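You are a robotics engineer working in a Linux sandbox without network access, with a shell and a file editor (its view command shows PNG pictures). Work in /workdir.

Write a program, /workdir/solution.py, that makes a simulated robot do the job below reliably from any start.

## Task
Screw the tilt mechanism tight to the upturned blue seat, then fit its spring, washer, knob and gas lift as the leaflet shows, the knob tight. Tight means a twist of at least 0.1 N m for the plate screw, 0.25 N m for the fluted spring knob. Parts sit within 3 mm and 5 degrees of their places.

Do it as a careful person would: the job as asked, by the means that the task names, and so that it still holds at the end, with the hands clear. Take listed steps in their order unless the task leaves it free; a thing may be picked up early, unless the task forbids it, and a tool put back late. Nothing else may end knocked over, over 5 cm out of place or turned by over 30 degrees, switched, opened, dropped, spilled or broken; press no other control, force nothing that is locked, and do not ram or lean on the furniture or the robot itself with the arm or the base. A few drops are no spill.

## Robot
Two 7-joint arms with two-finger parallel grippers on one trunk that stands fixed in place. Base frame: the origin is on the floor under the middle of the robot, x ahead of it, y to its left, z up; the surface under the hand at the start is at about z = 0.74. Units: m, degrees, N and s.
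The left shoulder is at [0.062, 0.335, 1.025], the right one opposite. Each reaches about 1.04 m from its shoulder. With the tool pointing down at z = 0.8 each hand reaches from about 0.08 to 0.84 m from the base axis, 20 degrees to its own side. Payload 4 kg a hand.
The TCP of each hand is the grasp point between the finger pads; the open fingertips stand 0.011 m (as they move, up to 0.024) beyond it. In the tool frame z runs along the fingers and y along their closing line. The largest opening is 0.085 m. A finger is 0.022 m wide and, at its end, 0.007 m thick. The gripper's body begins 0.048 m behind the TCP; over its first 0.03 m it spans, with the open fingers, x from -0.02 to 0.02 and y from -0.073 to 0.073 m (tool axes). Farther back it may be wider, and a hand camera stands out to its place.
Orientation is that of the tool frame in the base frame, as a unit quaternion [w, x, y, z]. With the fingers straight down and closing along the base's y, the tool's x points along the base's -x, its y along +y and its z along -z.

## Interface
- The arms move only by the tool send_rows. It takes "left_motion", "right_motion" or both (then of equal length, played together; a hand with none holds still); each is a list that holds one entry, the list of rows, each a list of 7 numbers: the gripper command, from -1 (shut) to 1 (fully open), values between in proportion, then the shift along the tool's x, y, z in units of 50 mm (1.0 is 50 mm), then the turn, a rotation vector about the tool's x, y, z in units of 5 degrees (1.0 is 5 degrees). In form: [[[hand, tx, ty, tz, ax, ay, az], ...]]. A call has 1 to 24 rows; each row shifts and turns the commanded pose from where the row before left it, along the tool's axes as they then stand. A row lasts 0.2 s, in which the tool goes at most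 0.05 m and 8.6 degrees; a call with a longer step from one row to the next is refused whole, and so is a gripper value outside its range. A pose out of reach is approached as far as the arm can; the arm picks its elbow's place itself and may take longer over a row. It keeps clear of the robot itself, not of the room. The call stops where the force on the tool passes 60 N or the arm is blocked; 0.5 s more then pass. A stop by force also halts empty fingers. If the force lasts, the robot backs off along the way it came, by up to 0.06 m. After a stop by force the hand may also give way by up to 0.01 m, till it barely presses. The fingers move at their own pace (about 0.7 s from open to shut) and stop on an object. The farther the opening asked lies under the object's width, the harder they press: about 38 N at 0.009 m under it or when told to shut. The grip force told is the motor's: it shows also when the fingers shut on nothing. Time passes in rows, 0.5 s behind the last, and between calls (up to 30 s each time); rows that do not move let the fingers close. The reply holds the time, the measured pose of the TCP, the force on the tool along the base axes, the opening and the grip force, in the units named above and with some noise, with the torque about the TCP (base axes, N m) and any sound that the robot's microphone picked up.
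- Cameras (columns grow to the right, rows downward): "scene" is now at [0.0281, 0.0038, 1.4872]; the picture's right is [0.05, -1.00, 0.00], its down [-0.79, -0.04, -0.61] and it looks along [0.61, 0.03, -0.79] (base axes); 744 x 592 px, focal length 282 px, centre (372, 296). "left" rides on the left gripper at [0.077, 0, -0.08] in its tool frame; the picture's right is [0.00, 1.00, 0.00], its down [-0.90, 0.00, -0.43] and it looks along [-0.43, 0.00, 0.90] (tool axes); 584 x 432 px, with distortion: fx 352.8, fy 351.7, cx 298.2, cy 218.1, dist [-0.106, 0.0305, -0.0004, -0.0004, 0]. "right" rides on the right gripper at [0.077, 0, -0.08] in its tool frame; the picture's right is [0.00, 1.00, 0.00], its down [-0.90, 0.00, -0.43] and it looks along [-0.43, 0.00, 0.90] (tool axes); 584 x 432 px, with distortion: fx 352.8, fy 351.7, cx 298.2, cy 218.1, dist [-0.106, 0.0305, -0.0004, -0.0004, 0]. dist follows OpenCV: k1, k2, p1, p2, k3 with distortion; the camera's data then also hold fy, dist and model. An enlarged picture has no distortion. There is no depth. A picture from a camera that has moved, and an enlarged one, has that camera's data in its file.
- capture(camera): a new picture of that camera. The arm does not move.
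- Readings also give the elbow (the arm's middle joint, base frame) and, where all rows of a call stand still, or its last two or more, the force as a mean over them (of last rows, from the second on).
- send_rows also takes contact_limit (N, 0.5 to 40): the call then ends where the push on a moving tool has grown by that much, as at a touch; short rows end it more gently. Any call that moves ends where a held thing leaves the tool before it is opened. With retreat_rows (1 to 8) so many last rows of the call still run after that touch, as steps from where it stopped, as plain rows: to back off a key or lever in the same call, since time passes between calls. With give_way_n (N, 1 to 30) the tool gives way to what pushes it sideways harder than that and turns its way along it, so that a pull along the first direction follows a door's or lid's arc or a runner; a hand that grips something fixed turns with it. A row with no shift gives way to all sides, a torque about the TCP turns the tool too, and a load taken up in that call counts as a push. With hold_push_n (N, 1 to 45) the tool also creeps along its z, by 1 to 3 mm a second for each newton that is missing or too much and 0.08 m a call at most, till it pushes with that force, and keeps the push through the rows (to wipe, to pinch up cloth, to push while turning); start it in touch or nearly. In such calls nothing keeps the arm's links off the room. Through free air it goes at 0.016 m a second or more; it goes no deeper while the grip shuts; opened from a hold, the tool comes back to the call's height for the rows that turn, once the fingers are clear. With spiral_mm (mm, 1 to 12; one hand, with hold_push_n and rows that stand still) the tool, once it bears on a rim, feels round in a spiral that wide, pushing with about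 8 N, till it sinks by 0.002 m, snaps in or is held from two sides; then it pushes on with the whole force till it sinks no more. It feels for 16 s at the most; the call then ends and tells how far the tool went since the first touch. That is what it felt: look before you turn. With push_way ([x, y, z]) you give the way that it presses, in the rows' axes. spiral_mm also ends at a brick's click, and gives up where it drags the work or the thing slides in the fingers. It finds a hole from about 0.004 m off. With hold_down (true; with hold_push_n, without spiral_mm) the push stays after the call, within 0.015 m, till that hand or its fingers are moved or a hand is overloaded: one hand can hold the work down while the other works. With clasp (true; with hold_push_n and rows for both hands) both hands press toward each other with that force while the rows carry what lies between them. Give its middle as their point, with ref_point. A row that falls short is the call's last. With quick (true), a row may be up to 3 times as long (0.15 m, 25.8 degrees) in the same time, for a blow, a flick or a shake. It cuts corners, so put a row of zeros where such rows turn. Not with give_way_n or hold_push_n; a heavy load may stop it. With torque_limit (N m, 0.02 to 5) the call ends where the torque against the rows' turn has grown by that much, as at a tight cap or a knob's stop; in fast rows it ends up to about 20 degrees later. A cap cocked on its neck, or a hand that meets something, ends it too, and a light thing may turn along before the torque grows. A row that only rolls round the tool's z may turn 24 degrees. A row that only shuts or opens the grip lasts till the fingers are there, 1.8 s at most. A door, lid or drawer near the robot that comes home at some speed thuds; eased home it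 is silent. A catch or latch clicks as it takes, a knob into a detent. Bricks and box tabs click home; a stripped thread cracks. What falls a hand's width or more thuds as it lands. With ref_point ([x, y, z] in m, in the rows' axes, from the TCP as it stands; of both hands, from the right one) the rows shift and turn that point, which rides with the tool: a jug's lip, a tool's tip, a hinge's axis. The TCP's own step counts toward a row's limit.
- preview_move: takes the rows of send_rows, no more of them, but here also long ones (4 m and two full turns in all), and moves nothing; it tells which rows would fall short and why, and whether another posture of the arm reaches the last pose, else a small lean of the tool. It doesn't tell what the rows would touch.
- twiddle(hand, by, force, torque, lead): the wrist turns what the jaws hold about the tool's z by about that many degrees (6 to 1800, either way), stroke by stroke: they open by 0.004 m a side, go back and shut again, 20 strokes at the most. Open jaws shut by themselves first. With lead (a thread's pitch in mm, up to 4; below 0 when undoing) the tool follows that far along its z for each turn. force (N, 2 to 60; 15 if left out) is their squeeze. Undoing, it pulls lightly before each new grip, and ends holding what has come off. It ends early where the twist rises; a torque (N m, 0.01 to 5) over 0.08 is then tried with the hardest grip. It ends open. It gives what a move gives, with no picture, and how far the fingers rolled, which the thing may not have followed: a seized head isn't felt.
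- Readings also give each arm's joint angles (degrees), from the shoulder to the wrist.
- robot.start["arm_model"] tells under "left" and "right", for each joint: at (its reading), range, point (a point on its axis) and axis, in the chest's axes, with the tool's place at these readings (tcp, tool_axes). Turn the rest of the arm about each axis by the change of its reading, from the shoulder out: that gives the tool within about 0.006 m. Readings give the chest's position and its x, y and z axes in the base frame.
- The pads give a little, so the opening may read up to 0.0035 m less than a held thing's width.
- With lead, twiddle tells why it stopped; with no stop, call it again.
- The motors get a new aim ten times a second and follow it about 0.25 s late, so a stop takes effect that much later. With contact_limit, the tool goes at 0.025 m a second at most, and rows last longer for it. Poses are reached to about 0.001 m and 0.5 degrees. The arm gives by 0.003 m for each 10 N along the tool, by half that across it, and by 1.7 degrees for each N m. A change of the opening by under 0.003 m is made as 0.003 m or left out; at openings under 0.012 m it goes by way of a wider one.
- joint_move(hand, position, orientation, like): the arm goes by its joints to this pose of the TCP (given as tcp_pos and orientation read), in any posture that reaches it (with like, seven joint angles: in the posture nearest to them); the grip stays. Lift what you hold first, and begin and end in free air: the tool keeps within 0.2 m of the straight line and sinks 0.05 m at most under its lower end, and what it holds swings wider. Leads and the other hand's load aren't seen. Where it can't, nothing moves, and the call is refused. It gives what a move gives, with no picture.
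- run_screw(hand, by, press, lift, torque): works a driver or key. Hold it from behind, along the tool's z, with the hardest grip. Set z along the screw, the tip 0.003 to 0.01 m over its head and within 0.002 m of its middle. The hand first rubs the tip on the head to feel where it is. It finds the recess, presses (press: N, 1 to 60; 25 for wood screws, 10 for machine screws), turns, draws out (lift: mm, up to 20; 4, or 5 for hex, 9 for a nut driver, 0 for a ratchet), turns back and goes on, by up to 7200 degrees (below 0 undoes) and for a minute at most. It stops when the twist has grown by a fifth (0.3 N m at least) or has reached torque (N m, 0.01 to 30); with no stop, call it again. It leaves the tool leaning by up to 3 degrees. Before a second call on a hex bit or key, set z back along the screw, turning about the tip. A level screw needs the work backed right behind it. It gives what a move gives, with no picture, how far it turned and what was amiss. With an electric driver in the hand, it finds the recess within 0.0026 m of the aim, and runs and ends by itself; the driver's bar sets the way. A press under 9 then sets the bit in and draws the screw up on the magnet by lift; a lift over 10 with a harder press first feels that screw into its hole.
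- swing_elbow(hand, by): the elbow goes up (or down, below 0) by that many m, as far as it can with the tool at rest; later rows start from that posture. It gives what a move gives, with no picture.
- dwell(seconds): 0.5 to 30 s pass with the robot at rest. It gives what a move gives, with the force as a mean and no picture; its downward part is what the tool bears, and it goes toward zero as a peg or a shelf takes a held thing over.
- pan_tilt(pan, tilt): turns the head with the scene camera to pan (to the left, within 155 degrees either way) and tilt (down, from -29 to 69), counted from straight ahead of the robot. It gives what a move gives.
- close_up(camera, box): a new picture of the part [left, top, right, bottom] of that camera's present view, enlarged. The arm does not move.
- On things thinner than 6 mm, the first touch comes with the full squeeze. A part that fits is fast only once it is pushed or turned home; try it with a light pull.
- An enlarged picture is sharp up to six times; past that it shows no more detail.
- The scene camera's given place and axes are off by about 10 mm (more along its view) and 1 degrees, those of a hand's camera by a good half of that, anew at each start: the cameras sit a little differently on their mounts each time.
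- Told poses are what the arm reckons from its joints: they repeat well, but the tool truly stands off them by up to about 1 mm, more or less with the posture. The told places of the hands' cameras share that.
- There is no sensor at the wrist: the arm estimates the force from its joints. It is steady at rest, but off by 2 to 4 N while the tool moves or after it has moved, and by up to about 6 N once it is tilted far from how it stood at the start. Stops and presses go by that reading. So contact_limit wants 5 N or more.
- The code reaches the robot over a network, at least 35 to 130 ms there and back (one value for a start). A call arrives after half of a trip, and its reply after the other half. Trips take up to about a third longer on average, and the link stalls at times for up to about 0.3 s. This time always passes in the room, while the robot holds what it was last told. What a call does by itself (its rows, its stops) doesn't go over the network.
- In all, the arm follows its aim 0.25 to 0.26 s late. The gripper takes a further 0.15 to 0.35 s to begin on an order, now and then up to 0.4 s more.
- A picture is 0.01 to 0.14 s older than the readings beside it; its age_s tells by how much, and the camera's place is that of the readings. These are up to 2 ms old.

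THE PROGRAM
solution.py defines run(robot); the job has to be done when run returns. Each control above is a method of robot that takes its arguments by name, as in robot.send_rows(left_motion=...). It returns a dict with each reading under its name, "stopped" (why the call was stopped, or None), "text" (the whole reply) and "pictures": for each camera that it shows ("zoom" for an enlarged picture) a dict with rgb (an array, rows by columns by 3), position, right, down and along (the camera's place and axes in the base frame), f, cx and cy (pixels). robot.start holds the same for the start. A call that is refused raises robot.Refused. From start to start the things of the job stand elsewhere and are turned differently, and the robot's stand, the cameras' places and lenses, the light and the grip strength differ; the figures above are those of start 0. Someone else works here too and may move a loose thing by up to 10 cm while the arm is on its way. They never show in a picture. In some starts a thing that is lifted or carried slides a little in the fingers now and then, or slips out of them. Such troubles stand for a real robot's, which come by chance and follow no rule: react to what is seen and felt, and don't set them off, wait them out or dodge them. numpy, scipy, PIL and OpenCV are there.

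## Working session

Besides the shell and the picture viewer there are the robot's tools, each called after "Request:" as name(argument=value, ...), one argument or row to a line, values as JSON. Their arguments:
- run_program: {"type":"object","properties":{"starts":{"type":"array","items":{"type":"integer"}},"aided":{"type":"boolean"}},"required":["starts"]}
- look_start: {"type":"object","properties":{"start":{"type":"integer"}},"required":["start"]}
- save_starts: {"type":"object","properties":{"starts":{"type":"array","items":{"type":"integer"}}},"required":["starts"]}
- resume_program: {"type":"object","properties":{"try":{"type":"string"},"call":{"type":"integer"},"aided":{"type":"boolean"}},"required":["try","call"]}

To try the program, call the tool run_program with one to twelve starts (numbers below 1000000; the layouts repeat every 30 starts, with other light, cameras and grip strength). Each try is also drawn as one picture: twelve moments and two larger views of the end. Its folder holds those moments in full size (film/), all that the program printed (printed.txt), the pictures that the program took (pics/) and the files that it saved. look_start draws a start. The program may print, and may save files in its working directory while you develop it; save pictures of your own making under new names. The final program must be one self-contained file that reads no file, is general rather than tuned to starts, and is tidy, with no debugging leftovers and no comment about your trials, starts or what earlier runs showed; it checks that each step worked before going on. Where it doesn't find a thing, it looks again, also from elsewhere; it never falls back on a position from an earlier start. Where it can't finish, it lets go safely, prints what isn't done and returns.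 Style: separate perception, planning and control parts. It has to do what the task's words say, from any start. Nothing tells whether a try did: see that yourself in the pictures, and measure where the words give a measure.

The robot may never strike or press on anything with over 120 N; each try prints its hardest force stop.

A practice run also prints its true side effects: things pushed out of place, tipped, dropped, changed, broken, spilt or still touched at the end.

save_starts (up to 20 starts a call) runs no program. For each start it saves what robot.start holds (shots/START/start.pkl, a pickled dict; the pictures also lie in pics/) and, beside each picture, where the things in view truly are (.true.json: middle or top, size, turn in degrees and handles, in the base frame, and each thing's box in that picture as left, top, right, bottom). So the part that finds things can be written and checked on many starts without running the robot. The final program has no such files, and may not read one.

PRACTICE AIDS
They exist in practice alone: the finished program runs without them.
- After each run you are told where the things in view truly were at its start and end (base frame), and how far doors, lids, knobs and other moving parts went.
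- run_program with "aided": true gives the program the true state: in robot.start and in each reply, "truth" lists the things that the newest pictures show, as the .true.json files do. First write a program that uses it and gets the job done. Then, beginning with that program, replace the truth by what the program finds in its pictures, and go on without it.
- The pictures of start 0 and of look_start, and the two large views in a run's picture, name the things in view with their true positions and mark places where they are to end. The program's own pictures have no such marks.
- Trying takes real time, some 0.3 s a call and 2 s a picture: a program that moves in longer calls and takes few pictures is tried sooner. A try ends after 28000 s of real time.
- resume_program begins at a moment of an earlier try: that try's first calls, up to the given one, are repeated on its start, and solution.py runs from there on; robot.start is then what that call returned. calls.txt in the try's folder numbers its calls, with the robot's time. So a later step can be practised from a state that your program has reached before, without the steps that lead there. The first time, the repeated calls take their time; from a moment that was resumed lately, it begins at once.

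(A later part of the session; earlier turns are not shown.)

```bash
cd /workdir && cat runs/046_start1/out.txt | cut -c1-260 | head -120
```

```text
6 mount [-1.7 1.9 6.1] 0.90
16 mount [4.6 1.7 -1.1] 0.96
29 level seat v1-2 [646.8 -38.3 795.0] 0.0 q 0.76 err [-1.2 -1.3 0.4] tilt 0/0
37 level gas lift v3-4 [752.7 242.7 749.0] -0.0 q 0.78 err [-0.3 -0.3 0.5] tilt 0/0
45 level tilt mechanism v5-6 [567.4 295.6 749.0] -0.0 q 0.79 err [-0.6 -0.4 -0.1] tilt 0/0
55 level electric driver v7-8 [753.7 -318.5 746.0] -0.2 q 0.67 err [-2.3 0.5 -42.5] tilt 0/0
63 level parts board v9-10 [577.6 -360.4 749.0] 0.1 q 0.80 err [-0.4 0.6 0.5] tilt 0/0
69  near carry_mechanism v11-11 [0.8 -0.8 0.0] q 0.75
76  took tilt mechanism op [58.0] off [-0.5 0.8 0.7] F [-2.8  0.6  0.9]
112   set down, lowerings 6
112 =========== drop electric driver (-0.07, -0.09)
124 level electric driver v12-13 [754.5 -318.6 746.0] -0.3 q 0.66 err [-1.5 0.4 -42.5] tilt 0/0
130  near take_standing v14-14 [0.1 0.4 -0.1] q 0.70
136  took electric driver op [43.6] off [-0.2 -0.1 -0.3] F [ 2.8  1.9 -0.9]
138  held electric driver v15-15 foot [0.3 0.8 0.2] turn 0.3 q 0.71 err [-1.9 1.4 -42.5] tilt 1/0
138  slid electric driver v15-15 foot [-1.0 0.8 1.7] turn 0.5 q 0.69
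139  bit v15-16 [0.4 0.0 -0.5] tip err [-0.5 1.0 -0.5] axis err 0.8
145 dropped [([0.748, -0.199, 0.818], 93, -85.0)]
154 level electric driver v17-18 [726.7 -328.9 746.0] 5.3 q 0.16 err [-21.3 -129.9 38.5] tilt 0/93
160 level electric driver v19-20 [729.4 -324.9 746.0] 15.2 q 0.18 err [-18.6 -125.9 38.5] tilt 0/93
166 level electric driver v21-22 [721.8 -324.7 746.0] 0.4 q 0.18 err [-26.2 -125.7 38.5] tilt 0/93
172 level electric driver v23-24 [719.5 -320.7 746.0] -0.2 q 0.18 err [-28.5 -121.7 38.5] tilt 0/93
182   joint_move right [ 28  19  42  90 -32  39  29]
190 lying electric driver v27-29 [903.3 -310.2 871.4] from [-8.5 13.2 12.6] way 174/168 q 0.36 err [205.8 -116.8 22.5] tilt 59/93 tip err [424.5 -215.3 -43.0] axis err 141.3
198 lying electric driver v30-32 [759.1 -206.8 819.9] from [-0.3 -10.2 -6.2] way -35/144 q 0.69 err [-37.4 26.6 4.4] tilt 92/93 tip err [-2.5 2.5 1.2] axis err 1.1
198 plan right electric driver [710.6 -172.4 822.4] rest cost 1.3 -18 -20 w [38.0]
204  near pick v33-33 [1.0 -0.2 0.3] q 0.64
209  took electric driver op [43.2] off [-0.4 0.2 -0.4] F [1.8 3.1 0. ]
214   joint_move right [ -10   15   15   80   16   90 -104]
225   set down, lowerings 1
241 lying electric driver v36-38 [904.5 -355.0 848.3] from [-9.7 -22.9 35.7] way -168/12 q 0.29 no truth tip err [429.0 64.8 0.8] axis err 49.2
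250 lying electric driver v39-41 [882.8 -553.7 753.7] from [-4.0 7.8 5.3] way -84/96 q 0.34 no truth tip err [245.2 5.3 -11.0] axis err 43.6
259 lying electric driver v42-44 [517.1 -521.8 762.5] from [1.7 -0.1 -3.5] way -128/48 q 0.72 err [27.5 36.3 2.4] tilt 91/90 tip err [1.0 2.7 2.0] axis err 0.2
259 plan right electric driver [553.5 -474.7 763.4] final cost 2.6 -46 45 w [38.0]
265  near pick v45-45 [-0.5 -0.6 -0.1] q 0.71
271  took electric driver op [42.0] off [0.3 -0.5 0.3] F [ 2.3 -1.6 -0.8]
278   refused joint_move was refused: it found no way there; nothing moved (array([-70,  43, -95,  78,  16,  65,  40]), array([-39,  27, -66,  77,  47,  51, 148]))
279   refused joint_move was refused: it found no way there; nothing moved (array([-70,  43, -95,  78,  16,  65,  40]), array([  40,   21,   58,   80,  -33,   46, -157]))
280   refused joint_move was refused: it found no way there; nothing moved (array([-70,  43, -95,  78,  16,  65,  40]), array([140, -21, 124,  80,  33,  45, 157]))
281   refused joint_move was refused: it found no way there; nothing moved (array([-70,  43, -95,  78,  16,  65,  40]), array([ -33,   23,  -52,   77, -145,  -46,  -25]))
282   joint_move right [-62  38 -86  78  23  61  68]
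283   joint_move right [-54  34 -79  78  30  57  95]
284   joint_move right [-47  31 -72  78  38  54 122]
285   joint_move right [-39  27 -66  77  46  50 148]
289  held electric driver v46-46 foot [1.5 -0.6 -0.1] turn 0.5 q 0.64 err [-0.6 0.6 -44.6] tilt 1/1
289  slid electric driver v46-46 foot [-9.8 -0.5 0.5] turn 4.2 q 0.63
290  bit v46-47 [-12.0 -6.3 4.4] tip err [-12.7 -5.0 2.3] axis err 4.4
370   insert False taps 19  0.7 0.9 0.7 1.0 0.9 0.9 1.0 1.1 0.7 1.0 0.9 0.8 0.9 1.0 1.0 1.0 1.0 0.9 1.1 foot-mouth [3.7 -0.6 10.4]
370 ## Mishap: the electric driver does not go back into its holder. t=479
375  held electric driver v48-48 foot [-1.2 0.3 -0.0] turn 0.4 q 0.48 err [-3.6 -0.2 -41.5] tilt 0/4
375  slid electric driver v48-48 foot [3.5 0.1 -3.8] turn 0.2 q 0.47
376  bit v48-49 [-12.0 -6.3 2.1] tip err [-26.4 -11.9 3.1] axis err 9.1
459   insert False taps 19  0.7 0.6 0.8 0.5 0.6 0.8 0.9 0.4 0.7 0.5 0.6 0.7 0.8 0.6 0.6 0.6 0.6 0.4 0.7 foot-mouth [1.2 -1.9 11.8]
459 ## Mishap: the electric driver does not go back into its holder. t=589
464  held electric driver v50-50 foot [2.0 0.1 0.2] turn 0.6 q 0.44 err [-4.1 -1.3 -39.3] tilt 0/9
464  slid electric driver v50-50 foot [16.8 -0.4 -5.1] turn 4.0 q 0.39
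465  bit v50-51 [-12.0 -6.3 1.4] tip err [-36.4 -18.5 2.6] axis err 13.0
499   lower to [743.0] foot [761.8 -319.6 742.6] F [ 5.6  1.6 -1.7]
499   insert True taps 8  -0.4 -0.6 -0.7 -0.5 -0.8 -0.7 -0.3 -6.3 foot-mouth [7.3 -0.9 -67.4]
501 stood False [([0.663, -0.27, 0.771], 91, -69.0)] [0.005]
501 =========== drop gas lift (-0.05, 0.05)
512 level gas lift v52-53 [752.4 242.6 749.0] -0.0 q 0.73 err [-0.6 -0.4 0.5] tilt 0/0
516   joint_move left [  27   18   34   92  -56   52 -104]
520  near take_standing v54-54 [-0.1 1.4 -0.5] q 0.76
525  took gas lift op [49.1] off [-0.6 1.0 0.2] F [ 0.3 -0.8 -0.4]
527  held gas lift v55-55 foot [3.8 -2.0 -0.2] turn 1.9 q 0.61 err [0.3 -0.6 -0.3] tilt 2/1
527  slid gas lift v55-55 foot [4.5 -3.0 -2.0] turn 0.7 q 0.67
532 dropped [([0.565, 0.067, 0.917], 19, -88.0)]
534    send_rows None ['heard: thud, thud, thud']
541 level gas lift v56-57 [703.9 237.3 749.0] -45.0 q 0.18 err [-391.1 -929.7 846.5] tilt 0/91
547 level gas lift v58-59 [703.9 223.8 749.0] -45.0 q 0.27 err [-444.1 -964.2 846.5] tilt 0/91
553 level gas lift v60-61 [719.0 176.8 749.0] -45.0 q 0.28 err [-429.0 -1011.2 846.5] tilt 0/91
557   joint_move left [ -43   53 -102   87   81   72  135]
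562 level gas lift v62-63 [676.5 231.0 749.0] -45.0 q 0.23 err [-471.5 -957.0 846.5] tilt 0/91
578 lying gas lift v66-68 [665.9 29.1 830.4] from [-19.0 14.9 -8.2] way 167/168 q 0.28 err [-437.6 -1169.0 792.4] tilt 74/91 
586 lying gas lift v69-71 [377.0 73.2 784.8] from [21.8 -21.2 -20.3] way 41/36 q 0.25 err [-806.5 -1146.1 755.4] tilt 85/91 
595 lying gas lift v72-74 [657.5 -57.0 839.5] from [21.3 -19.0 -17.3] way 105/120 q 0.30 err [-480.1 -1283.8 839.7] tilt 122/91 
610 lying gas lift v77-79 [398.4 193.4 783.4] from [-7.6 -11.4 -18.9] way 39/24 q 0.24 err [-783.0 -1021.9 778.3] tilt 115/91 
619 lying gas lift v80-82 [661.0 47.2 838.5] from [-6.2 22.8 -19.3] way -176/12 q 0.24 err [-447.4 -1138.3 839.5] tilt 123/91 
627 lying gas lift v83-85 [710.9 165.5 784.1] from [-0.0 0.5 -19.6] way -2/168 q 0.41 err [-482.8 -1021.1 746.0] tilt 74/91 
647 lying gas lift v88-90 [370.3 -76.4 732.7] from [20.5 6.5 31.8] way -46/144 q 0.28 err [-806.1 -1234.6 684.1] tilt 60/91 
651   joint_move right [-22  23 -53  80  23  61 -12]
658 lying gas lift v91-93 [640.3 -114.1 795.9] from [-1.5 -11.9 26.3] way 180/0 q 0.31 err [-460.2 -1302.1 769.4] tilt 88/91 
666 lying gas lift v94-96 [703.3 -245.0 736.4] from [7.6 -1.0 28.1] way -0/168 q 0.43 err [-492.1 -1433.0 715.6] tilt 95/91 
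684 lying gas lift v99-101 [380.7 315.9 788.2] from [18.1 12.1 -23.7] way -51/144 q 0.27 err [-794.6 -838.2 744.2] tilt 67/91 
693 lying gas lift v102-104 [896.5 610.3 759.1] from [6.3 -10.3 5.4] way 175/0 q 0.30 err [-206.6 -581.6 719.1] tilt 72/91 
701 lying gas lift v105-107 [839.5 795.2 763.7] from [-8.7 -19.2 0.8] way -98/72 q 0.38 err [-301.8 -346.8 728.9] tilt 78/91 
720 lying gas lift v110-112 [372.5 -273.9 785.9] from [18.3 -22.1 -21.4] way -46/144 q 0.28 err [-808.5 -1428.0 756.8] tilt 85/91 
728 lying gas lift v113-115 [552.5 -321.2 794.9] from [22.4 -22.8 -21.9] way 80/84 q 0.33 err [-603.1 -1551.9 750.5] tilt 66/91 
737 lying gas lift v116-118 [395.8 -678.0 783.9] from [3.0 22.1 -19.4] way 38/24 q 0.22 err [-784.3 -1891.5 782.9] tilt 120/91 
737 ## Mishap: the fallen gas lift was not found. t=898
754 lying gas lift v121-123 [413.0 64.2 791.3] from [-22.2 11.8 -26.8] way -154/12 q 0.23 err [-692.9 -1103.0 759.1] tilt 81/91 
764 lying gas lift v124-126 [644.5 -104.1 825.0] from [2.4 20.1 30.5] way -11/0 q 0.24 err [-544.0 -1284.1 823.6] tilt 120/91 
772 lying gas lift v127-129 [375.4 -25.4 752.7] from [15.5 5.5 11.8] way -58/132 q 0.29 err [-794.0 -1179.5 753.1] tilt 122/91 
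789 lying gas lift v132-134 [397.3 203.5 765.1] from [-6.5 -21.5 -0.6] way 39/24 q 0.25 err [-785.4 -1013.1 755.6] tilt 109/91 
797 lying gas lift v135-137 [661.3 47.9 820.7] from [-6.4 22.1 -1.5] way -173/12 q 0.24 err [-445.7 -1134.8 819.0] tilt 119/91 
806 lying gas lift v138-140 [711.4 165.5 783.6] from [-0.6 0.5 -19.1] way -2/168 q 0.40 err [-482.3 -1021.0 745.6] tilt 74/91 
825 lying gas lift v143-145 [389.4 -76.3 768.7] from [9.4 6.3 -4.2] way -24/156 q 0.24 err [-801.9 -1245.0 745.5] tilt 92/91 
834 lying gas lift v146-148 [640.6 -114.2 796.1] from [-1.8 -11.8 26.1] way 180/0 q 0.31 err [-459.9 -1302.2 769.5] tilt 88/91 
843 lying gas lift v149-151 [570.4 -383.1 778.5] from [-19.6 -14.8 -5.5] way -142/48 q 0.31 err [-545.1 -1545.6 730.1] tilt 60/91 
861 lying gas lift v154-156 [393.9 325.8 779.2] from [12.9 -5.7 -14.7] way -104/60 q 0.33 err [-743.9 -822.2 730.7] tilt 60/91 
865   joint_move left [  4  17  24  89 -11  36   5]
873 lying gas lift v157-159 [896.8 609.1 757.6] from [6.0 -9.1 6.9] way 175/0 q 0.28 err [-206.1 -582.7 718.0] tilt 72/91 
881 lying gas lift v160-162 [837.2 793.2 764.2] from [-6.4 -17.2 0.3] way -98/72 q 0.35 err [-304.5 -349.7 725.4] tilt 73/91 
898 lying gas lift v165-167 [387.5 -273.1 774.1] from [3.3 -22.9 -9.6] way -40/156 q 0.26 err [-796.3 -1431.5 739.5] tilt 78/91 
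907 lying gas lift v168-170 [580.1 -364.5 765.0] from [2.7 20.5 8.0] way -93/96 q 0.29 err [-565.7 -1511.6 716.0] tilt 60/91 
916 lying gas lift v171-173 [367.5 -651.0 726.4] from [23.3 -5.0 38.1] way 40/24 q 0.25 err [-811.6 -1865.1 726.1] tilt 121/91 
916 ## Mishap: the fallen gas lift was not found. t=1069
931 lying gas lift v176-178 [373.8 90.9 749.3] from [17.0 -14.9 15.2] way 2/12 q 0.21 err [-817.6 -1098.4 705.2] tilt 66/91 
940 lying gas lift v179-181 [659.0 -102.3 828.7] from [-12.2 18.3 26.8] way -12/0 q 0.24 err [-529.1 -1282.1 827.8] tilt 120/91 
948 lying gas lift v182-184 [402.7 -20.5 736.5] from [-11.9 8.5 28.0] way 8/12 q 0.20 err [-787.9 -1214.5 691.4] tilt 65/91 
966 lying gas lift v187-189 [394.3 164.2 756.5] from [-3.5 1.8 8.0] way 40/24 q 0.24 err [-789.4 -1053.3 742.0] tilt 103/91 
974 lying gas lift v190-192 [660.7 47.5 819.7] from [-5.9 22.5 -0.5] way -173/12 q 0.24 err [-446.4 -1135.3 818.4] tilt 120/91 
982 lying gas lift v193-195 [716.0 165.3 778.5] from [-13.2 0.7 -14.0] way -2/168 q 0.41 err [-478.3 -1021.4 742.9] tilt 77/91 
999 lying gas lift v198-200 [369.2 -85.2 727.5] from [21.6 15.2 37.0] way -50/144 q 0.28 err [-808.0 -1237.9 689.8] tilt 75/91 
1007 lying gas lift v201-203 [659.7 34.2 818.1] from [-20.8 -0.2 4.1] way 171/0 q 0.28 err [-448.3 -1160.4 817.7] tilt 121/91 
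1016 lying gas lift v204-206 [690.4 -244.9 730.1] from [20.4 -1.1 34.4] way -1/168 q 0.44 err [-504.4 -1432.3 713.3] tilt 100/91 
1034 lying gas lift v209-211 [378.3 331.8 794.1] from [20.5 -3.8 -29.6] way -51/144 q 0.29 err [-798.1 -821.5 753.2] tilt 70/91 
1043 lying gas lift v212-214 [839.4 796.6 760.1] from [-8.5 -20.5 4.4] way -103/72 q 0.37 err [-298.7 -349.1 715.9] tilt 66/91 
1052 lying gas lift v215-217 [887.5 610.1 728.6] from [15.3 -10.0 35.9] way -0/0 q 0.31 err [-304.9 -577.8 686.9] tilt 69/91 
```

```bash
cd /workdir && cat src/b4_find.py
```

```text
# ---- Finding things: by colour first, then by their edges ----

def colour_score(views, kind, places, rotation):
    """How well the pictures' colours suit the thing with its origin at each of the places."""
    total = 0
    for points, feature, weight in kind.marks:
        spots = places[..., None, :] + points @ rotation.T
        value = seen = 0
        for view in views:
            uv = view.project(spots)
            inside = view.inside(uv)
            value = value + (sample(view.feature(feature, places.mean((0, 1))), uv) * inside).sum(-1)
            seen = seen + inside.sum(-1)
        total = total + weight * value / np.maximum(seen, 0.7 * len(points) * (weight > 0) + 1e-6)
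    return total


def likely_poses(views, kind, places, rotations, count=1, apart=3):
    """The best places of a grid by colour, each with its best rotation and its score."""
    scores = np.array([colour_score(views, kind, places, rotation) for rotation in rotations])
    best = scores.max(0)
    peaks = np.argwhere(best >= ndimage.maximum_filter(best, 2 * apart + 1))
    chosen = []
    for i, j in sorted(peaks.tolist(), key=lambda cell: -best[tuple(cell)]):
        if len(chosen) < count and all(max(abs(i - a), abs(j - b)) > apart for a, b in chosen):
            chosen.append((i, j))
    return [(Pose(places[i, j], rotations[scores[:, i, j].argmax()]), float(best[i, j]))
            for i, j in chosen]


def try_poses(views, outline, poses, offsets, cell):
    """Each pose at the one of the offsets where its outline meets most edges, best first."""
    totals = np.zeros((len(poses), len(offsets)))
    normals = np.array([heading(22.5 * k)[:2] for k in range(8)])
    for view in views:
        outlines = [placed(outline(pose.inverse()(view.eye)), pose) for pose in poses]
        anchor = view.middle_of(outlines[0][:, :3])
        pitch = view.pixels(cell, anchor)
        shifts = np.round((view.project(anchor + offsets) - view.project(anchor)) / pitch).astype(int)
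        traces = [trace(view, lines) for lines in outlines]
        cells = [np.round(uv.clip(-view.size, 2 * view.size) / pitch).astype(int) for uv, _, _ in traces]
        low = np.vstack(cells).min(0) + shifts.min(0)
        size = np.vstack(cells).max(0) + shifts.max(0) + 1 - low
        uv = (np.stack(np.indices(size), -1) + low) * pitch
        steps = [np.tanh(view.contrast(uv, normal, False, 0.45 * pitch) / 0.15) for normal in normals]
        merit = np.array([steps[k] - 0.5 * steps[k - 4] for k in range(8)])
        windows = np.lib.stride_tricks.sliding_window_view(merit, np.ptp(shifts, axis=0) + 1, (1, 2))
        for total, at, (_, normal, _) in zip(totals, cells, traces):
            ways = np.round(np.degrees(np.arctan2(normal[:, 1], normal[:, 0])) / 22.5).astype(int)
            scores = windows[(ways % 8, *(at + shifts.min(0) - low).T)].sum(0)
            total += scores[tuple((shifts - shifts.min(0)).T)] / np.sqrt(len(at))
    order = np.argsort(-totals.max(1))
    return [poses[k].shifted(offsets[totals[k].argmax()]) for k in order]


def edge_merit(view, lines, width, full):
    """For each sample of outlines, how much better the edges run along it than across it."""
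    uv, normal, _ = trace(view, lines)
    along, square = (np.tanh(view.contrast(uv, way, False, width) / full)
                     for way in (normal, normal[..., ::-1] * [1, -1]))
    return along - 0.5 * square


def try_shifts(views, outline, pose, offsets, cell):
    """The pose at the one of the offsets where its outline, in true perspective, meets most edges."""
    total = 0
    for view in views:
        lines = placed(outline(pose.inverse()(view.eye)), pose)
        width = 0.45 * view.pixels(cell, view.middle_of(lines[:, :3]))
        shifted = lines + np.pad(offsets, ((0, 0), (0, 6)))[:, None]
        total = total + edge_merit(view, shifted, width, 0.15).sum(1)
    return pose.shifted(offsets[total.argmax()])


def box_offsets(half, pitch):
    ticks = [np.arange(-round(h / pitch), round(h / pitch) + 1) * pitch for h in half]
    return np.array(list(itertools.product(*ticks)))


def fit_pose(views, outline, pose, spread, reaches, pivot=None):
    """Refines a pose within a spread (mm and degrees, about the pivot's axes) and reaches (mm)."""
    pivot = pivot or pose
    inner = pivot.inverse() @ pose
    local = {view: placed(outline(pose.inverse()(view.eye)), inner) for view in views}
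    spread = np.maximum(spread, 1e-3) * np.repeat([MM, np.radians(1)], 3)
    x, _ = fit_outline(views, lambda x, view: placed(local[view], pivot.nudged(x)),
                       np.zeros(6), spread, np.array(reaches) * MM, 0.15)
    return pivot.nudged(x) @ inner


def evidence(views, outline, pose, blur):
    """How much better the edges run along the outline than across it: mean and weighted sum."""
    merits = []
    for view in views:
        lines = placed(outline(pose.inverse()(view.eye)), pose)
        width = view.pixels(blur, view.middle_of(lines[:, :3]))
        merits.append(edge_merit(view, lines, width, 0.12)[view.shows(lines[:, :3])])
    merits = np.concatenate(merits)
    return merits.sum() / max(len(merits), 20), merits.sum() / np.sqrt(max(len(merits), 20))


def leaning(kind, middle, axis):
    """The pose of a round thing from its middle and its axis."""
    rotation = swing(UP, axis)
    return Pose(middle - rotation @ kind.middle, rotation)


def axes_at(tilts, step):
    """Directions at the given tilts from upright, about step degrees apart."""
    counts = [max(round(360 * np.sin(np.radians(tilt)) / step), 1) for tilt in tilts]
    return [turn(UP, 360 * k / count) @ turn(Y, tilt) @ UP
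            for tilt, count in zip(tilts, counts) for k in range(count)]


def above(kind, height):
    """The outline of a thing that stands in a holder of that height."""
    def outline(eye):
        whole = kind.outline(eye)
        return whole[whole[:, 2] > height]
    return outline


def find_level(views, kind, guess, half, yaw, outline=None, by_colour=True):
    """The pose of a thing that stands level near the guess, and its evidence."""
    outline, pose, cell = outline or kind.outline, guess, 2 * MM
    if by_colour and kind is not SEAT:
        rotations = [turn(UP, a) @ guess.R for a in np.linspace(-yaw, yaw, 2 * (yaw // 5) + 1)]
        pose = likely_poses(views, kind, grid(guess.p, half, half, 2 * cell), rotations)[0][0]
        half, yaw = 0.024, min(yaw, 8)
    step = np.degrees(1.5 * cell / norm(kind.skin[:, :2]).max())
    angles = np.linspace(-yaw, yaw, 2 * round(yaw / step) + 1)
    poses = [pose.turned(turn(UP, a), pose.p) for a in angles]
    pose = try_poses(views, outline, poses, box_offsets([half, half, 0], cell), cell)[0]
    results = []
    for pose in (pose, try_shifts(views, outline, pose, box_offsets([0.036, 0.036, 0], cell), cell)):
        for reaches in ([4, 2.5], [1.5, 1]):
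            pose = fit_pose(views, outline, pose, [5, 5, 1, 0, 0, min(yaw, 3)], reaches)
        pose = Pose(level(pose.p, guess.p[2]), turn(UP, pose.yaw))
        results.append((pose, evidence(views, outline, pose, 1.0 * MM)[0]))
    return max(results, key=lambda result: result[1])


def find_flat(views, guess, outline, finer=None):
    """The exact pose of the seat or the plate from close views, and its evidence."""
    pose = guess
    for half in (0.012, 0.003):
        poses = [pose.turned(turn(UP, a), pose.p) for a in np.linspace(-350, 350, 13) * half]
        pose = try_poses(views, outline, poses, box_offsets([half, half, 0], MM), MM)[0]
    for model, reaches in ((outline, [2, 1, 0.6]), (finer or outline, [0.6, 0.45, 0.35])):
        pose = fit_pose(views, model, pose, [3, 3, 0, 0, 0, 1], reaches)
    return (Pose(level(pose.p, guess.p[2]), turn(UP, pose.yaw)),
            evidence(views, outline, pose, 0.25 * MM)[0])


def find_near(views, outline, pose, half, cell):
    """The pose, shifted by up to half (mm along the base's axes) onto the edges, and its evidence."""
    if not views:
        return pose, 0.0
    pose = try_shifts(views, outline, pose, box_offsets(np.array(half) * MM, cell * MM), cell * MM)
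    pose = fit_pose(views, outline, pose, np.r_[np.minimum(half, 1.5), 0, 0, 0],
                    cell * np.array([1.6, 1, 0.6]), Pose(pose.p))
    return pose, evidence(views, outline, pose, 0.3 * cell * MM)[0]


def find_hole(views, mechanism, hole, empty=True):
    """The plate's pose near one of its holes; the height comes from the weave of the seat."""
    points = grid(mechanism(hole), 0.045, 0.045, 0.7 * MM).reshape(-1, 3)
    points = points[distance(moved(MECHANISM.shape, mechanism), points) > 0.008]
    for view in views:
        points = points[view.shows(points)]
    rises = np.arange(-30, 31) * 0.1 * MM
    if len(views) == 2 and len(points) > 300:
        a, b = (view.weave(points + rises[:, None, None] * UP) for view in views)
        match = (a * b).sum(1) / (norm(a) * norm(b) + 1e-9)
        mechanism = mechanism.shifted(rises[match.argmax()] * UP * (match.max() > 0.25))
    if not empty:
        views = [view.without(moved(drum(7.5, 3, 14), Pose(mechanism(hole)))) for view in views]
    return find_near(views, lambda eye: corner_edges(eye, hole, empty), mechanism, [8, 8, 0], 0.8)


def find_weave(bare_views, bare_seat, views, mechanism):
    """The seat's pose under the mechanism, from how its weave lay round the near holes, or None."""
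    pitch, reach, bores = 0.2 * MM, 100, []

    def overlap(a, b):
        middle = tuple(slice(n // 2 - reach, n // 2 + reach + 1) for n in a.shape)
        return signal.correlate(b, a, "same", "fft")[middle]

    for bare, view, hole in zip(bare_views, views, HOLES[2:]):
        patch = grid(hole, 0.045, 0.045, pitch)
        old = bare.weave(bare_seat(patch)).astype(float)
        new = view.without(grown(moved(MECHANISM.shape, mechanism), 2 * MM)).weave(mechanism(patch))
        power = overlap(old ** 2, 1.0 * (new != 0)) * overlap(1.0 * (old != 0), new ** 2)
        match = overlap(old, new) / np.sqrt(np.maximum(power, 0.1 * power.max() + 1e-9))
        if match.max() < 0.56:
            return None
        shift = pitch * (np.array(np.unravel_index(match.argmax(), match.shape)) - reach)
        bores.append(mechanism(hole + level(shift, 0)))
    axes = turn(UP, bearing(bores[0] - bores[1]) - bearing(HOLES[2] - HOLES[3]))
    return Pose(np.mean(bores, 0) - axes @ HOLES[2:].mean(0), axes)


def find_stud(views, mechanism):
    return find_near(views, stud_edges, mechanism, [8, 8, 1.6], 0.8)


def find_socket(views, mechanism):
    return find_near(views, socket_edges, mechanism, [8, 8, 1.6], 0.8)


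def settle(views, masks, kind, pose, spread, outline=None, pivot=None):
    """Fits a round thing, first to its silhouette: the pose, its evidence and how much is seen."""
    outline, step = outline or kind.outline, kind.spacing / MM
    for pictures, reaches in ((masks, [1.2, 0.7]), (masks, [0.45]), (views, [0.5, 0.4, 0.27])):
        pose = fit_pose(pictures, outline, pose, spread, step * np.array(reaches),
                        Pose(pose(kind.middle if pivot is None else pivot)))
    fine = evidence(views, outline, pose, 0.12 * kind.spacing)
    coarse = evidence(masks, outline, pose, 0.27 * kind.spacing)
    return pose, (fine[0] + coarse[0]) / 2, (fine[1] + coarse[1]) / 2


def at_tilt(kind, pose, tilt):
    """The pose of a round thing with the same middle and heading at another tilt."""
    return leaning(kind, pose(kind.middle), turn(UP, bearing(pose.axis)) @ turn(Y, tilt) @ UP)


def sunk(kind, pose, ground):
    """How far the thing reaches under the ground, its outermost millimetres not counted."""
    points = pose(kind.skin)
    under = np.min([ground(points + offset) for offset in circle(1.5 * MM, 0, 4)], 0)
    return (under - points[:, 2]).max()


def credit(views, kind, pose, ground):
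    """From 0 to 1, whether a thing that has a mask stands out of the ground, fills it and no more."""
    if not kind.mask:
        return 1.0

    def masked(points):
        return np.concatenate([
            sample(view.feature(kind.mask, pose.p), view.project(points))[view.shows(points)]
            for view in views])

    axis = pose(np.linspace(0.08, 0.92, 11)[:, None] * kind.length * UP)
    inside = np.minimum(masked(axis[axis[:, 2] > ground(axis)]) / 0.75, 1)
    outside = masked(pose(kind.middle + np.array(circle(0.8 * kind.width, MM, 12))))
    return (ramp(inside.sum() / max(len(inside), 3 * len(views)), 0.7, 0.95)
            * ramp(outside.sum() / max(len(outside), 1), 0.8, 0.5)
            * ramp(sunk(kind, pose, ground), 0.016, 0.011))


def distinct(poses, count, degrees):
    chosen = []
    for pose in poses:
        if len(chosen) < count and all(angle(pose.axis, other.axis) > degrees for other in chosen):
            chosen.append(pose)
    return chosen


def find_round(views, kind, middle, ground, holes=()):
    """The best pose of a round thing with its middle near a point, and its evidence.

    Poses that rest plainly on the ground, or in one of the rack's holes, count for more than
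    free ones, and those that reach under the ground for less.
    """
    masks = [view.of_feature(kind.mask, middle) for view in views] if kind.mask else views
    poses = [leaning(kind, middle, axis) for axis in axes_at(kind.tilts, 15)]
    cell, play = min(0.8 * kind.spacing, 2 * MM), 2 * kind.spacing / MM
    poses = try_poses(masks, kind.outline, poses, box_offsets([0.008, 0.008, 0.012], cell), cell)
    free = [settle(views, masks, kind, pose, [play] * 3 + [8] * 3) for pose in distinct(poses, 6, 14)]
    free.sort(key=lambda result: -result[2])
    results = [(pose, merit, amount * (1 - 0.3 * ramp(sunk(kind, pose, ground), 2 * MM, 8 * MM)))
               for pose, merit, amount in free]
    for rest in kind.rests:
        for pose in [pose for pose, _, _ in free if abs(pose.tilt - rest) < 25][:2]:
            pose = at_tilt(kind, pose, rest)
            pose = pose.shifted((np.median(ground(pose(kind.skin))) - pose(kind.skin)[:, 2].min()) * UP)
            pose, merit, amount = settle(views, masks, kind, pose, [play, play, 0.4, 0, 0, 8])
            results.append((pose, merit, amount * (1.08 if sunk(kind, pose, ground) < 2 * MM else 0.9)))
    for hole in holes:
        if norm((hole - middle)[:2]) < 0.015:
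            head = above(kind, 0.009)
            pose = try_poses(masks, head, [Pose(hole - 0.009 * UP)], box_offsets([3 * MM, 3 * MM, 0], cell), cell)[0]
            pose, merit, amount = settle(views, masks, kind, pose, [1.5, 1.5, 0.4, 2, 2, 0], head, 0.021 * UP)
            results.append((pose, merit, 1.05 * amount))
    shares = [credit(views, kind, pose, ground) for pose, _, _ in results]
    best = int(np.argmax([share * amount for share, (_, _, amount) in zip(shares, results)]))
    return results[best][0], shares[best] * results[best][1]


def find_held(view, kind, pose, pivot):
    """The pose of a held thing that may have slid or swung; its y is the jaws' closing line."""
    cell = min(0.8 * kind.spacing, 1.5 * MM)
    step = np.degrees(2 * cell / kind.length)
    poses = [pose.turned(turn(pose.R[:, 1], a * step) @ turn(pose.R[:, 0], b * step), pose(pivot))
             for a in range(-5, 6) for b in (range(-2, 3) if kind is SCREW else [0])]
    slide = unit(np.cross(pose.R[:, 1], pose(pivot) - view.eye))
    offsets = np.arange(-6, 7)[:, None] * cell * slide
    others = distinct(try_poses([view], kind.outline, poses, offsets, cell), 4, 0.9 * step)
    doubts = [0.0] + [0.06 + 0.004 * angle(other.axis, pose.axis) for other in others]
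    results = []
    for fitted, doubt in zip([pose, *others], doubts):
        for reaches in ([1.5, 1.0], [0.6, 0.4]):
            fitted = fit_pose([view], kind.outline, fitted, [0.18, 0.08, 0.18, 0.25, 0.4, 0],
                              cell / MM * np.array(reaches), fitted @ Pose(pivot))
        results.append((fitted, evidence([view], kind.outline, fitted, 0.2 * cell)[0] - doubt))
    return max(results, key=lambda result: result[1])


def find_slid(view, kind, pose, pivot):
    """The pose of a tall thing that may have slid or swung far between the jaws, and its evidence."""
    rough = []
    for degrees in range(-36, 37, 4):
        swung = pose.turned(turn(pose.R[:, 1], degrees), pose(pivot))
        for slide in np.arange(-0.02, kind.length - pivot[2], 0.03):
            slid = try_shifts([view], kind.outline, swung.shifted(-slide * swung.axis),
                              box_offsets([0.004, 0, 0.016], 2 * MM) @ swung.R.T, 2.5 * MM)
            rough.append((evidence([view], kind.outline, slid, 0.8 * MM)[1] * (1 - abs(degrees) / 150), slid))
    results = [find_held(view, kind, slid, slid.inverse()(pose(pivot)))
               for _, slid in sorted(rough, key=lambda result: -result[0])[:3]]
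    return max(results, key=lambda result: result[1] - 0.004 * angle(result[0].axis, pose.axis))


def find_bit(views, kind, pose, pivot):
    """The exact pose of the held driver, from the lower edge of its body and the tip of its bit."""
    pivot, near_face = pose(pivot), -kind.shape[0, 12]
    edge = line([near_face, -0.013, 0.1143], [near_face, 0.013, 0.1143], 12)
    for half in (0.009, 0.003):
        pose = try_shifts(views[:1], lambda eye: edge, pose,
                          box_offsets([0, 0, 0.007], 0.5 * MM) @ pose.R.T, 1.2 * MM)
        tip = try_shifts(views, lambda eye: bit_edges(eye, 12), pose,
                         box_offsets([half, 0.003, 0], 0.4 * MM) @ pose.R.T, 0.9 * MM)
        pose = pose.turned(swing(pose.p - pivot, tip.p - pivot), pivot)
    return pose


def lying(body, way, tilt=90, roll=0):
    """The pose of a tall thing with the middle of its body at a point and its top toward a way."""
    axes = turn(UP, way) @ turn(Y, tilt) @ turn(UP, roll)
    return Pose(body - axes @ BODY, axes)


def find_lying(views, kind, body, way):
    """The pose of a fallen thing that lies about there and either way round, and its evidence."""
    poses = [lying(body, way + ends + aside, tilt, roll) for ends in (0, 180) for aside in range(-15, 16, 5)
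             for tilt in range(60, 121, 6) for roll in kind.rests]
    poses = try_poses(views, kind.outline, poses, box_offsets([0.021, 0.021, 0.036], 3 * MM), 3 * MM)
    results = []
    for pose in distinct(poses, 6, 4):
        for reaches in ([6, 4], [3, 2], [1.5, 1]):
            pose = fit_pose(views, kind.outline, pose, [4, 4, 6, 3, 3, 15], reaches, pose @ Pose(BODY))
        results.append((pose, evidence(views, kind.outline, pose, 0.8 * MM)[0]))
    return max(results, key=lambda result: result[1])
```

```bash
cd /workdir && for s in 1 4 7 12; do echo == $s; grep -E "bit |held electric|Mishap|stood|dropped|insert|FAILED|plan " runs/046_start$s/out.txt | cut -c1-200 | head -50; done
```

```text
== 1
138  held electric driver v15-15 foot [0.3 0.8 0.2] turn 0.3 q 0.71 err [-1.9 1.4 -42.5] tilt 1/0
139  bit v15-16 [0.4 0.0 -0.5] tip err [-0.5 1.0 -0.5] axis err 0.8
145 dropped [([0.748, -0.199, 0.818], 93, -85.0)]
198 plan right electric driver [710.6 -172.4 822.4] rest cost 1.3 -18 -20 w [38.0]
259 plan right electric driver [553.5 -474.7 763.4] final cost 2.6 -46 45 w [38.0]
289  held electric driver v46-46 foot [1.5 -0.6 -0.1] turn 0.5 q 0.64 err [-0.6 0.6 -44.6] tilt 1/1
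290  bit v46-47 [-12.0 -6.3 4.4] tip err [-12.7 -5.0 2.3] axis err 4.4
370   insert False taps 19  0.7 0.9 0.7 1.0 0.9 0.9 1.0 1.1 0.7 1.0 0.9 0.8 0.9 1.0 1.0 1.0 1.0 0.9 1.1 foot-mouth [3.7 -0.6 10.4]
370 ## Mishap: the electric driver does not go back into its holder. t=479
375  held electric driver v48-48 foot [-1.2 0.3 -0.0] turn 0.4 q 0.48 err [-3.6 -0.2 -41.5] tilt 0/4
376  bit v48-49 [-12.0 -6.3 2.1] tip err [-26.4 -11.9 3.1] axis err 9.1
459   insert False taps 19  0.7 0.6 0.8 0.5 0.6 0.8 0.9 0.4 0.7 0.5 0.6 0.7 0.8 0.6 0.6 0.6 0.6 0.4 0.7 foot-mouth [1.2 -1.9 11.8]
459 ## Mishap: the electric driver does not go back into its holder. t=589
464  held electric driver v50-50 foot [2.0 0.1 0.2] turn 0.6 q 0.44 err [-4.1 -1.3 -39.3] tilt 0/9
465  bit v50-51 [-12.0 -6.3 1.4] tip err [-36.4 -18.5 2.6] axis err 13.0
499   insert True taps 8  -0.4 -0.6 -0.7 -0.5 -0.8 -0.7 -0.3 -6.3 foot-mouth [7.3 -0.9 -67.4]
501 stood False [([0.663, -0.27, 0.771], 91, -69.0)] [0.005]
532 dropped [([0.565, 0.067, 0.917], 19, -88.0)]
737 ## Mishap: the fallen gas lift was not found. t=898
916 ## Mishap: the fallen gas lift was not found. t=1069
1090 ## Mishap: the fallen gas lift was not found. t=1234
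1090 FAILED the fallen gas lift was not found
1116 FAILED the electric driver was not found
== 4
114  held electric driver v15-15 foot [1.2 -0.2 0.3] turn 0.5 q 0.66 err [-0.2 -0.5 -42.8] tilt 0/0
115  bit v15-16 [0.0 0.0 0.0] tip err [-0.4 -0.3 0.7] axis err 0.2
121 dropped [([0.67, -0.003, 0.949], 10, -91.0)]
173 plan right electric driver [597.4 31.9 825.9] final cost 3.3 -48 45 w [38.0]
205  held electric driver v34-34 foot [1.8 1.2 -0.0] turn 0.6 q 0.61 err [-2.0 -0.1 -45.2] tilt 1/1
206  bit v34-35 [-12.0 -6.2 4.4] tip err [-9.6 -6.1 1.7] axis err 3.1
282   insert False taps 22  1.1 1.1 1.2 1.2 1.1 1.1 1.0 1.0 1.0 0.9 1.2 1.1 1.0 0.9 1.0 1.3 0.9 1.3 1.3 1.1 1.0 1.1 foot-mouth [2.8 -2.2 11.5]
282 ## Mishap: the electric driver does not go back into its holder. t=345
288  held electric driver v36-36 foot [-1.9 1.5 0.1] turn 0.7 q 0.49 err [-4.6 -0.3 -41.2] tilt 1/3
289  bit v36-37 [-12.0 -6.2 2.6] tip err [-23.2 -10.1 3.9] axis err 7.0
386   insert False taps 38  1.8 1.8 2.1 2.1 1.9 1.9 1.8 1.9 2.0 2.0 2.1 2.1 2.0 2.0 1.6 2.1 2.2 2.2 1.8 1.8 2.1 2.2 2.1 2.1 2.1 2.1 2.2 2.2 2.3 2.3 2.1 2.0 2.1 2.1 2.2 2.2 2.2 2.2 foot-mouth [3.3 -1.6
386 ## Mishap: the electric driver does not go back into its holder. t=481
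391  held electric driver v38-38 foot [-1.5 1.9 0.2] turn 0.7 q 0.48 err [-6.7 -0.5 -38.6] tilt 1/7
392  bit v38-39 [-12.1 -6.2 1.1] tip err [-37.6 -14.6 3.9] axis err 11.5
398   insert True taps 2  -5.4 -66.8 foot-mouth [-0.8 -1.6 -66.8]
400 stood False [([0.658, -0.204, 0.8], 121, -115.0)] [-0.005]
431 dropped [([0.544, -0.004, 0.82], 91, 28.0)]
586 ## Mishap: the fallen gas lift was not found. t=710
719 ## Mishap: the fallen gas lift was not found. t=839
852 ## Mishap: the fallen gas lift was not found. t=965
852 FAILED the fallen gas lift was not found
878 FAILED the electric driver was not found
== 7
115  held electric driver v15-15 foot [2.1 0.2 -0.0] turn 0.9 q 0.65 err [-0.8 -0.5 -42.2] tilt 1/0
116  bit v15-16 [-0.4 0.0 0.5] tip err [-0.1 0.4 0.8] axis err 0.9
122 dropped [([0.717, -0.035, 0.831], 77, -97.0)]
169 plan right electric driver [708.8 -77.6 814.8] rest cost 1.5 -27 -20 w [38.0]
213 plan right electric driver [511.1 -573.7 761.5] final cost 2.4 -44 45 w [38.0]
219 ## Mishap: the electric driver is not where it was. t=279
243 plan right electric driver [510.8 -574.4 761.5] final cost 2.9 -45 45 w [38.0]
265  held electric driver v46-46 foot [4.3 -0.9 2.8] turn 1.2 q 0.55 err [-1.0 -0.3 -38.3] tilt 1/5
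266  bit v46-47 [11.7 -0.8 6.3] tip err [9.9 -0.2 5.3] axis err 2.3
363   insert False taps 38  4.4 4.2 4.4 4.4 4.5 4.2 4.5 4.5 4.5 4.5 4.5 4.3 4.5 4.5 4.7 4.6 4.5 4.4 6.8 6.8 6.7 6.7 6.6 6.6 6.8 6.8 6.8 6.8 6.7 6.7 6.6 6.6 6.5 6.5 6.4 6.4 6.9 6.9 foot-mouth [3.7 -0.3
363 ## Mishap: the electric driver does not go back into its holder. t=489
368  held electric driver v48-48 foot [-3.8 0.7 0.4] turn 1.3 q 0.48 err [3.1 -0.6 -35.3] tilt 1/2
369  bit v48-49 [5.6 -1.7 6.0] tip err [8.7 -1.6 4.9] axis err 2.2
372 ## Mishap: the right arm fell short by 2 mm. t=497
374 FAILED the right arm fell short by 2 mm
424 dropped [([0.692, 0.131, 0.918], 1, -90.0)]
588 ## Mishap: the fallen gas lift was not found. t=746
704 ## Mishap: no way was found to take the gas lift. t=865
838 ## Mishap: the fallen gas lift was not found. t=1005
839 FAILED the fallen gas lift was not found
860 dropped [([0.572, -0.077, 0.949], 10, 177.0)]
999 ## Mishap: the fallen electric driver was not found. t=1231
1108 ## Mishap: the fallen electric driver was not found. t=1399
1214 ## Mishap: the fallen electric driver was not found. t=1561
1214 FAILED the fallen electric driver was not found
== 12
110  held electric driver v15-15 foot [1.4 -0.5 0.5] turn 0.6 q 0.69 err [-1.7 0.4 -42.2] tilt 0/0
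111  bit v15-16 [1.2 -0.1 -1.0] tip err [0.2 -0.4 -0.7] axis err 0.9
117 dropped [([0.843, -0.118, 0.778], 106, -47.0)]
216 ## Mishap: no way was found to take the electric driver. t=270
349 ## Mishap: the fallen electric driver was not found. t=460
417 ## Mishap: no way was found to take the electric driver. t=563
417 FAILED no way was found to take the electric driver
447 dropped [([0.697, 0.236, 0.918], 9, -89.0)]
496 plan left gas lift [643.8 336.6 799.8] final cost 3.2 -46 54 w [49.0]
528   insert True taps 3  -0.9 -7.1 -40.0 foot-mouth [0.9 -0.8 -40.0]
530 stood False [([0.747, 0.385, 0.872], 0, -147.0)] [0.005]
557 dropped [([0.708, 0.236, 0.822], 80, 180.0)]
724 ## Mishap: the fallen gas lift was not found. t=908
750 plan left gas lift [755.2 274.2 810.9] rest cost 4.1 -13 -28 w [49.0]
757 ## Mishap: the gas lift is not where it was. t=943
915 ## Mishap: the fallen gas lift was not found. t=1089
915 FAILED the fallen gas lift was not found
```

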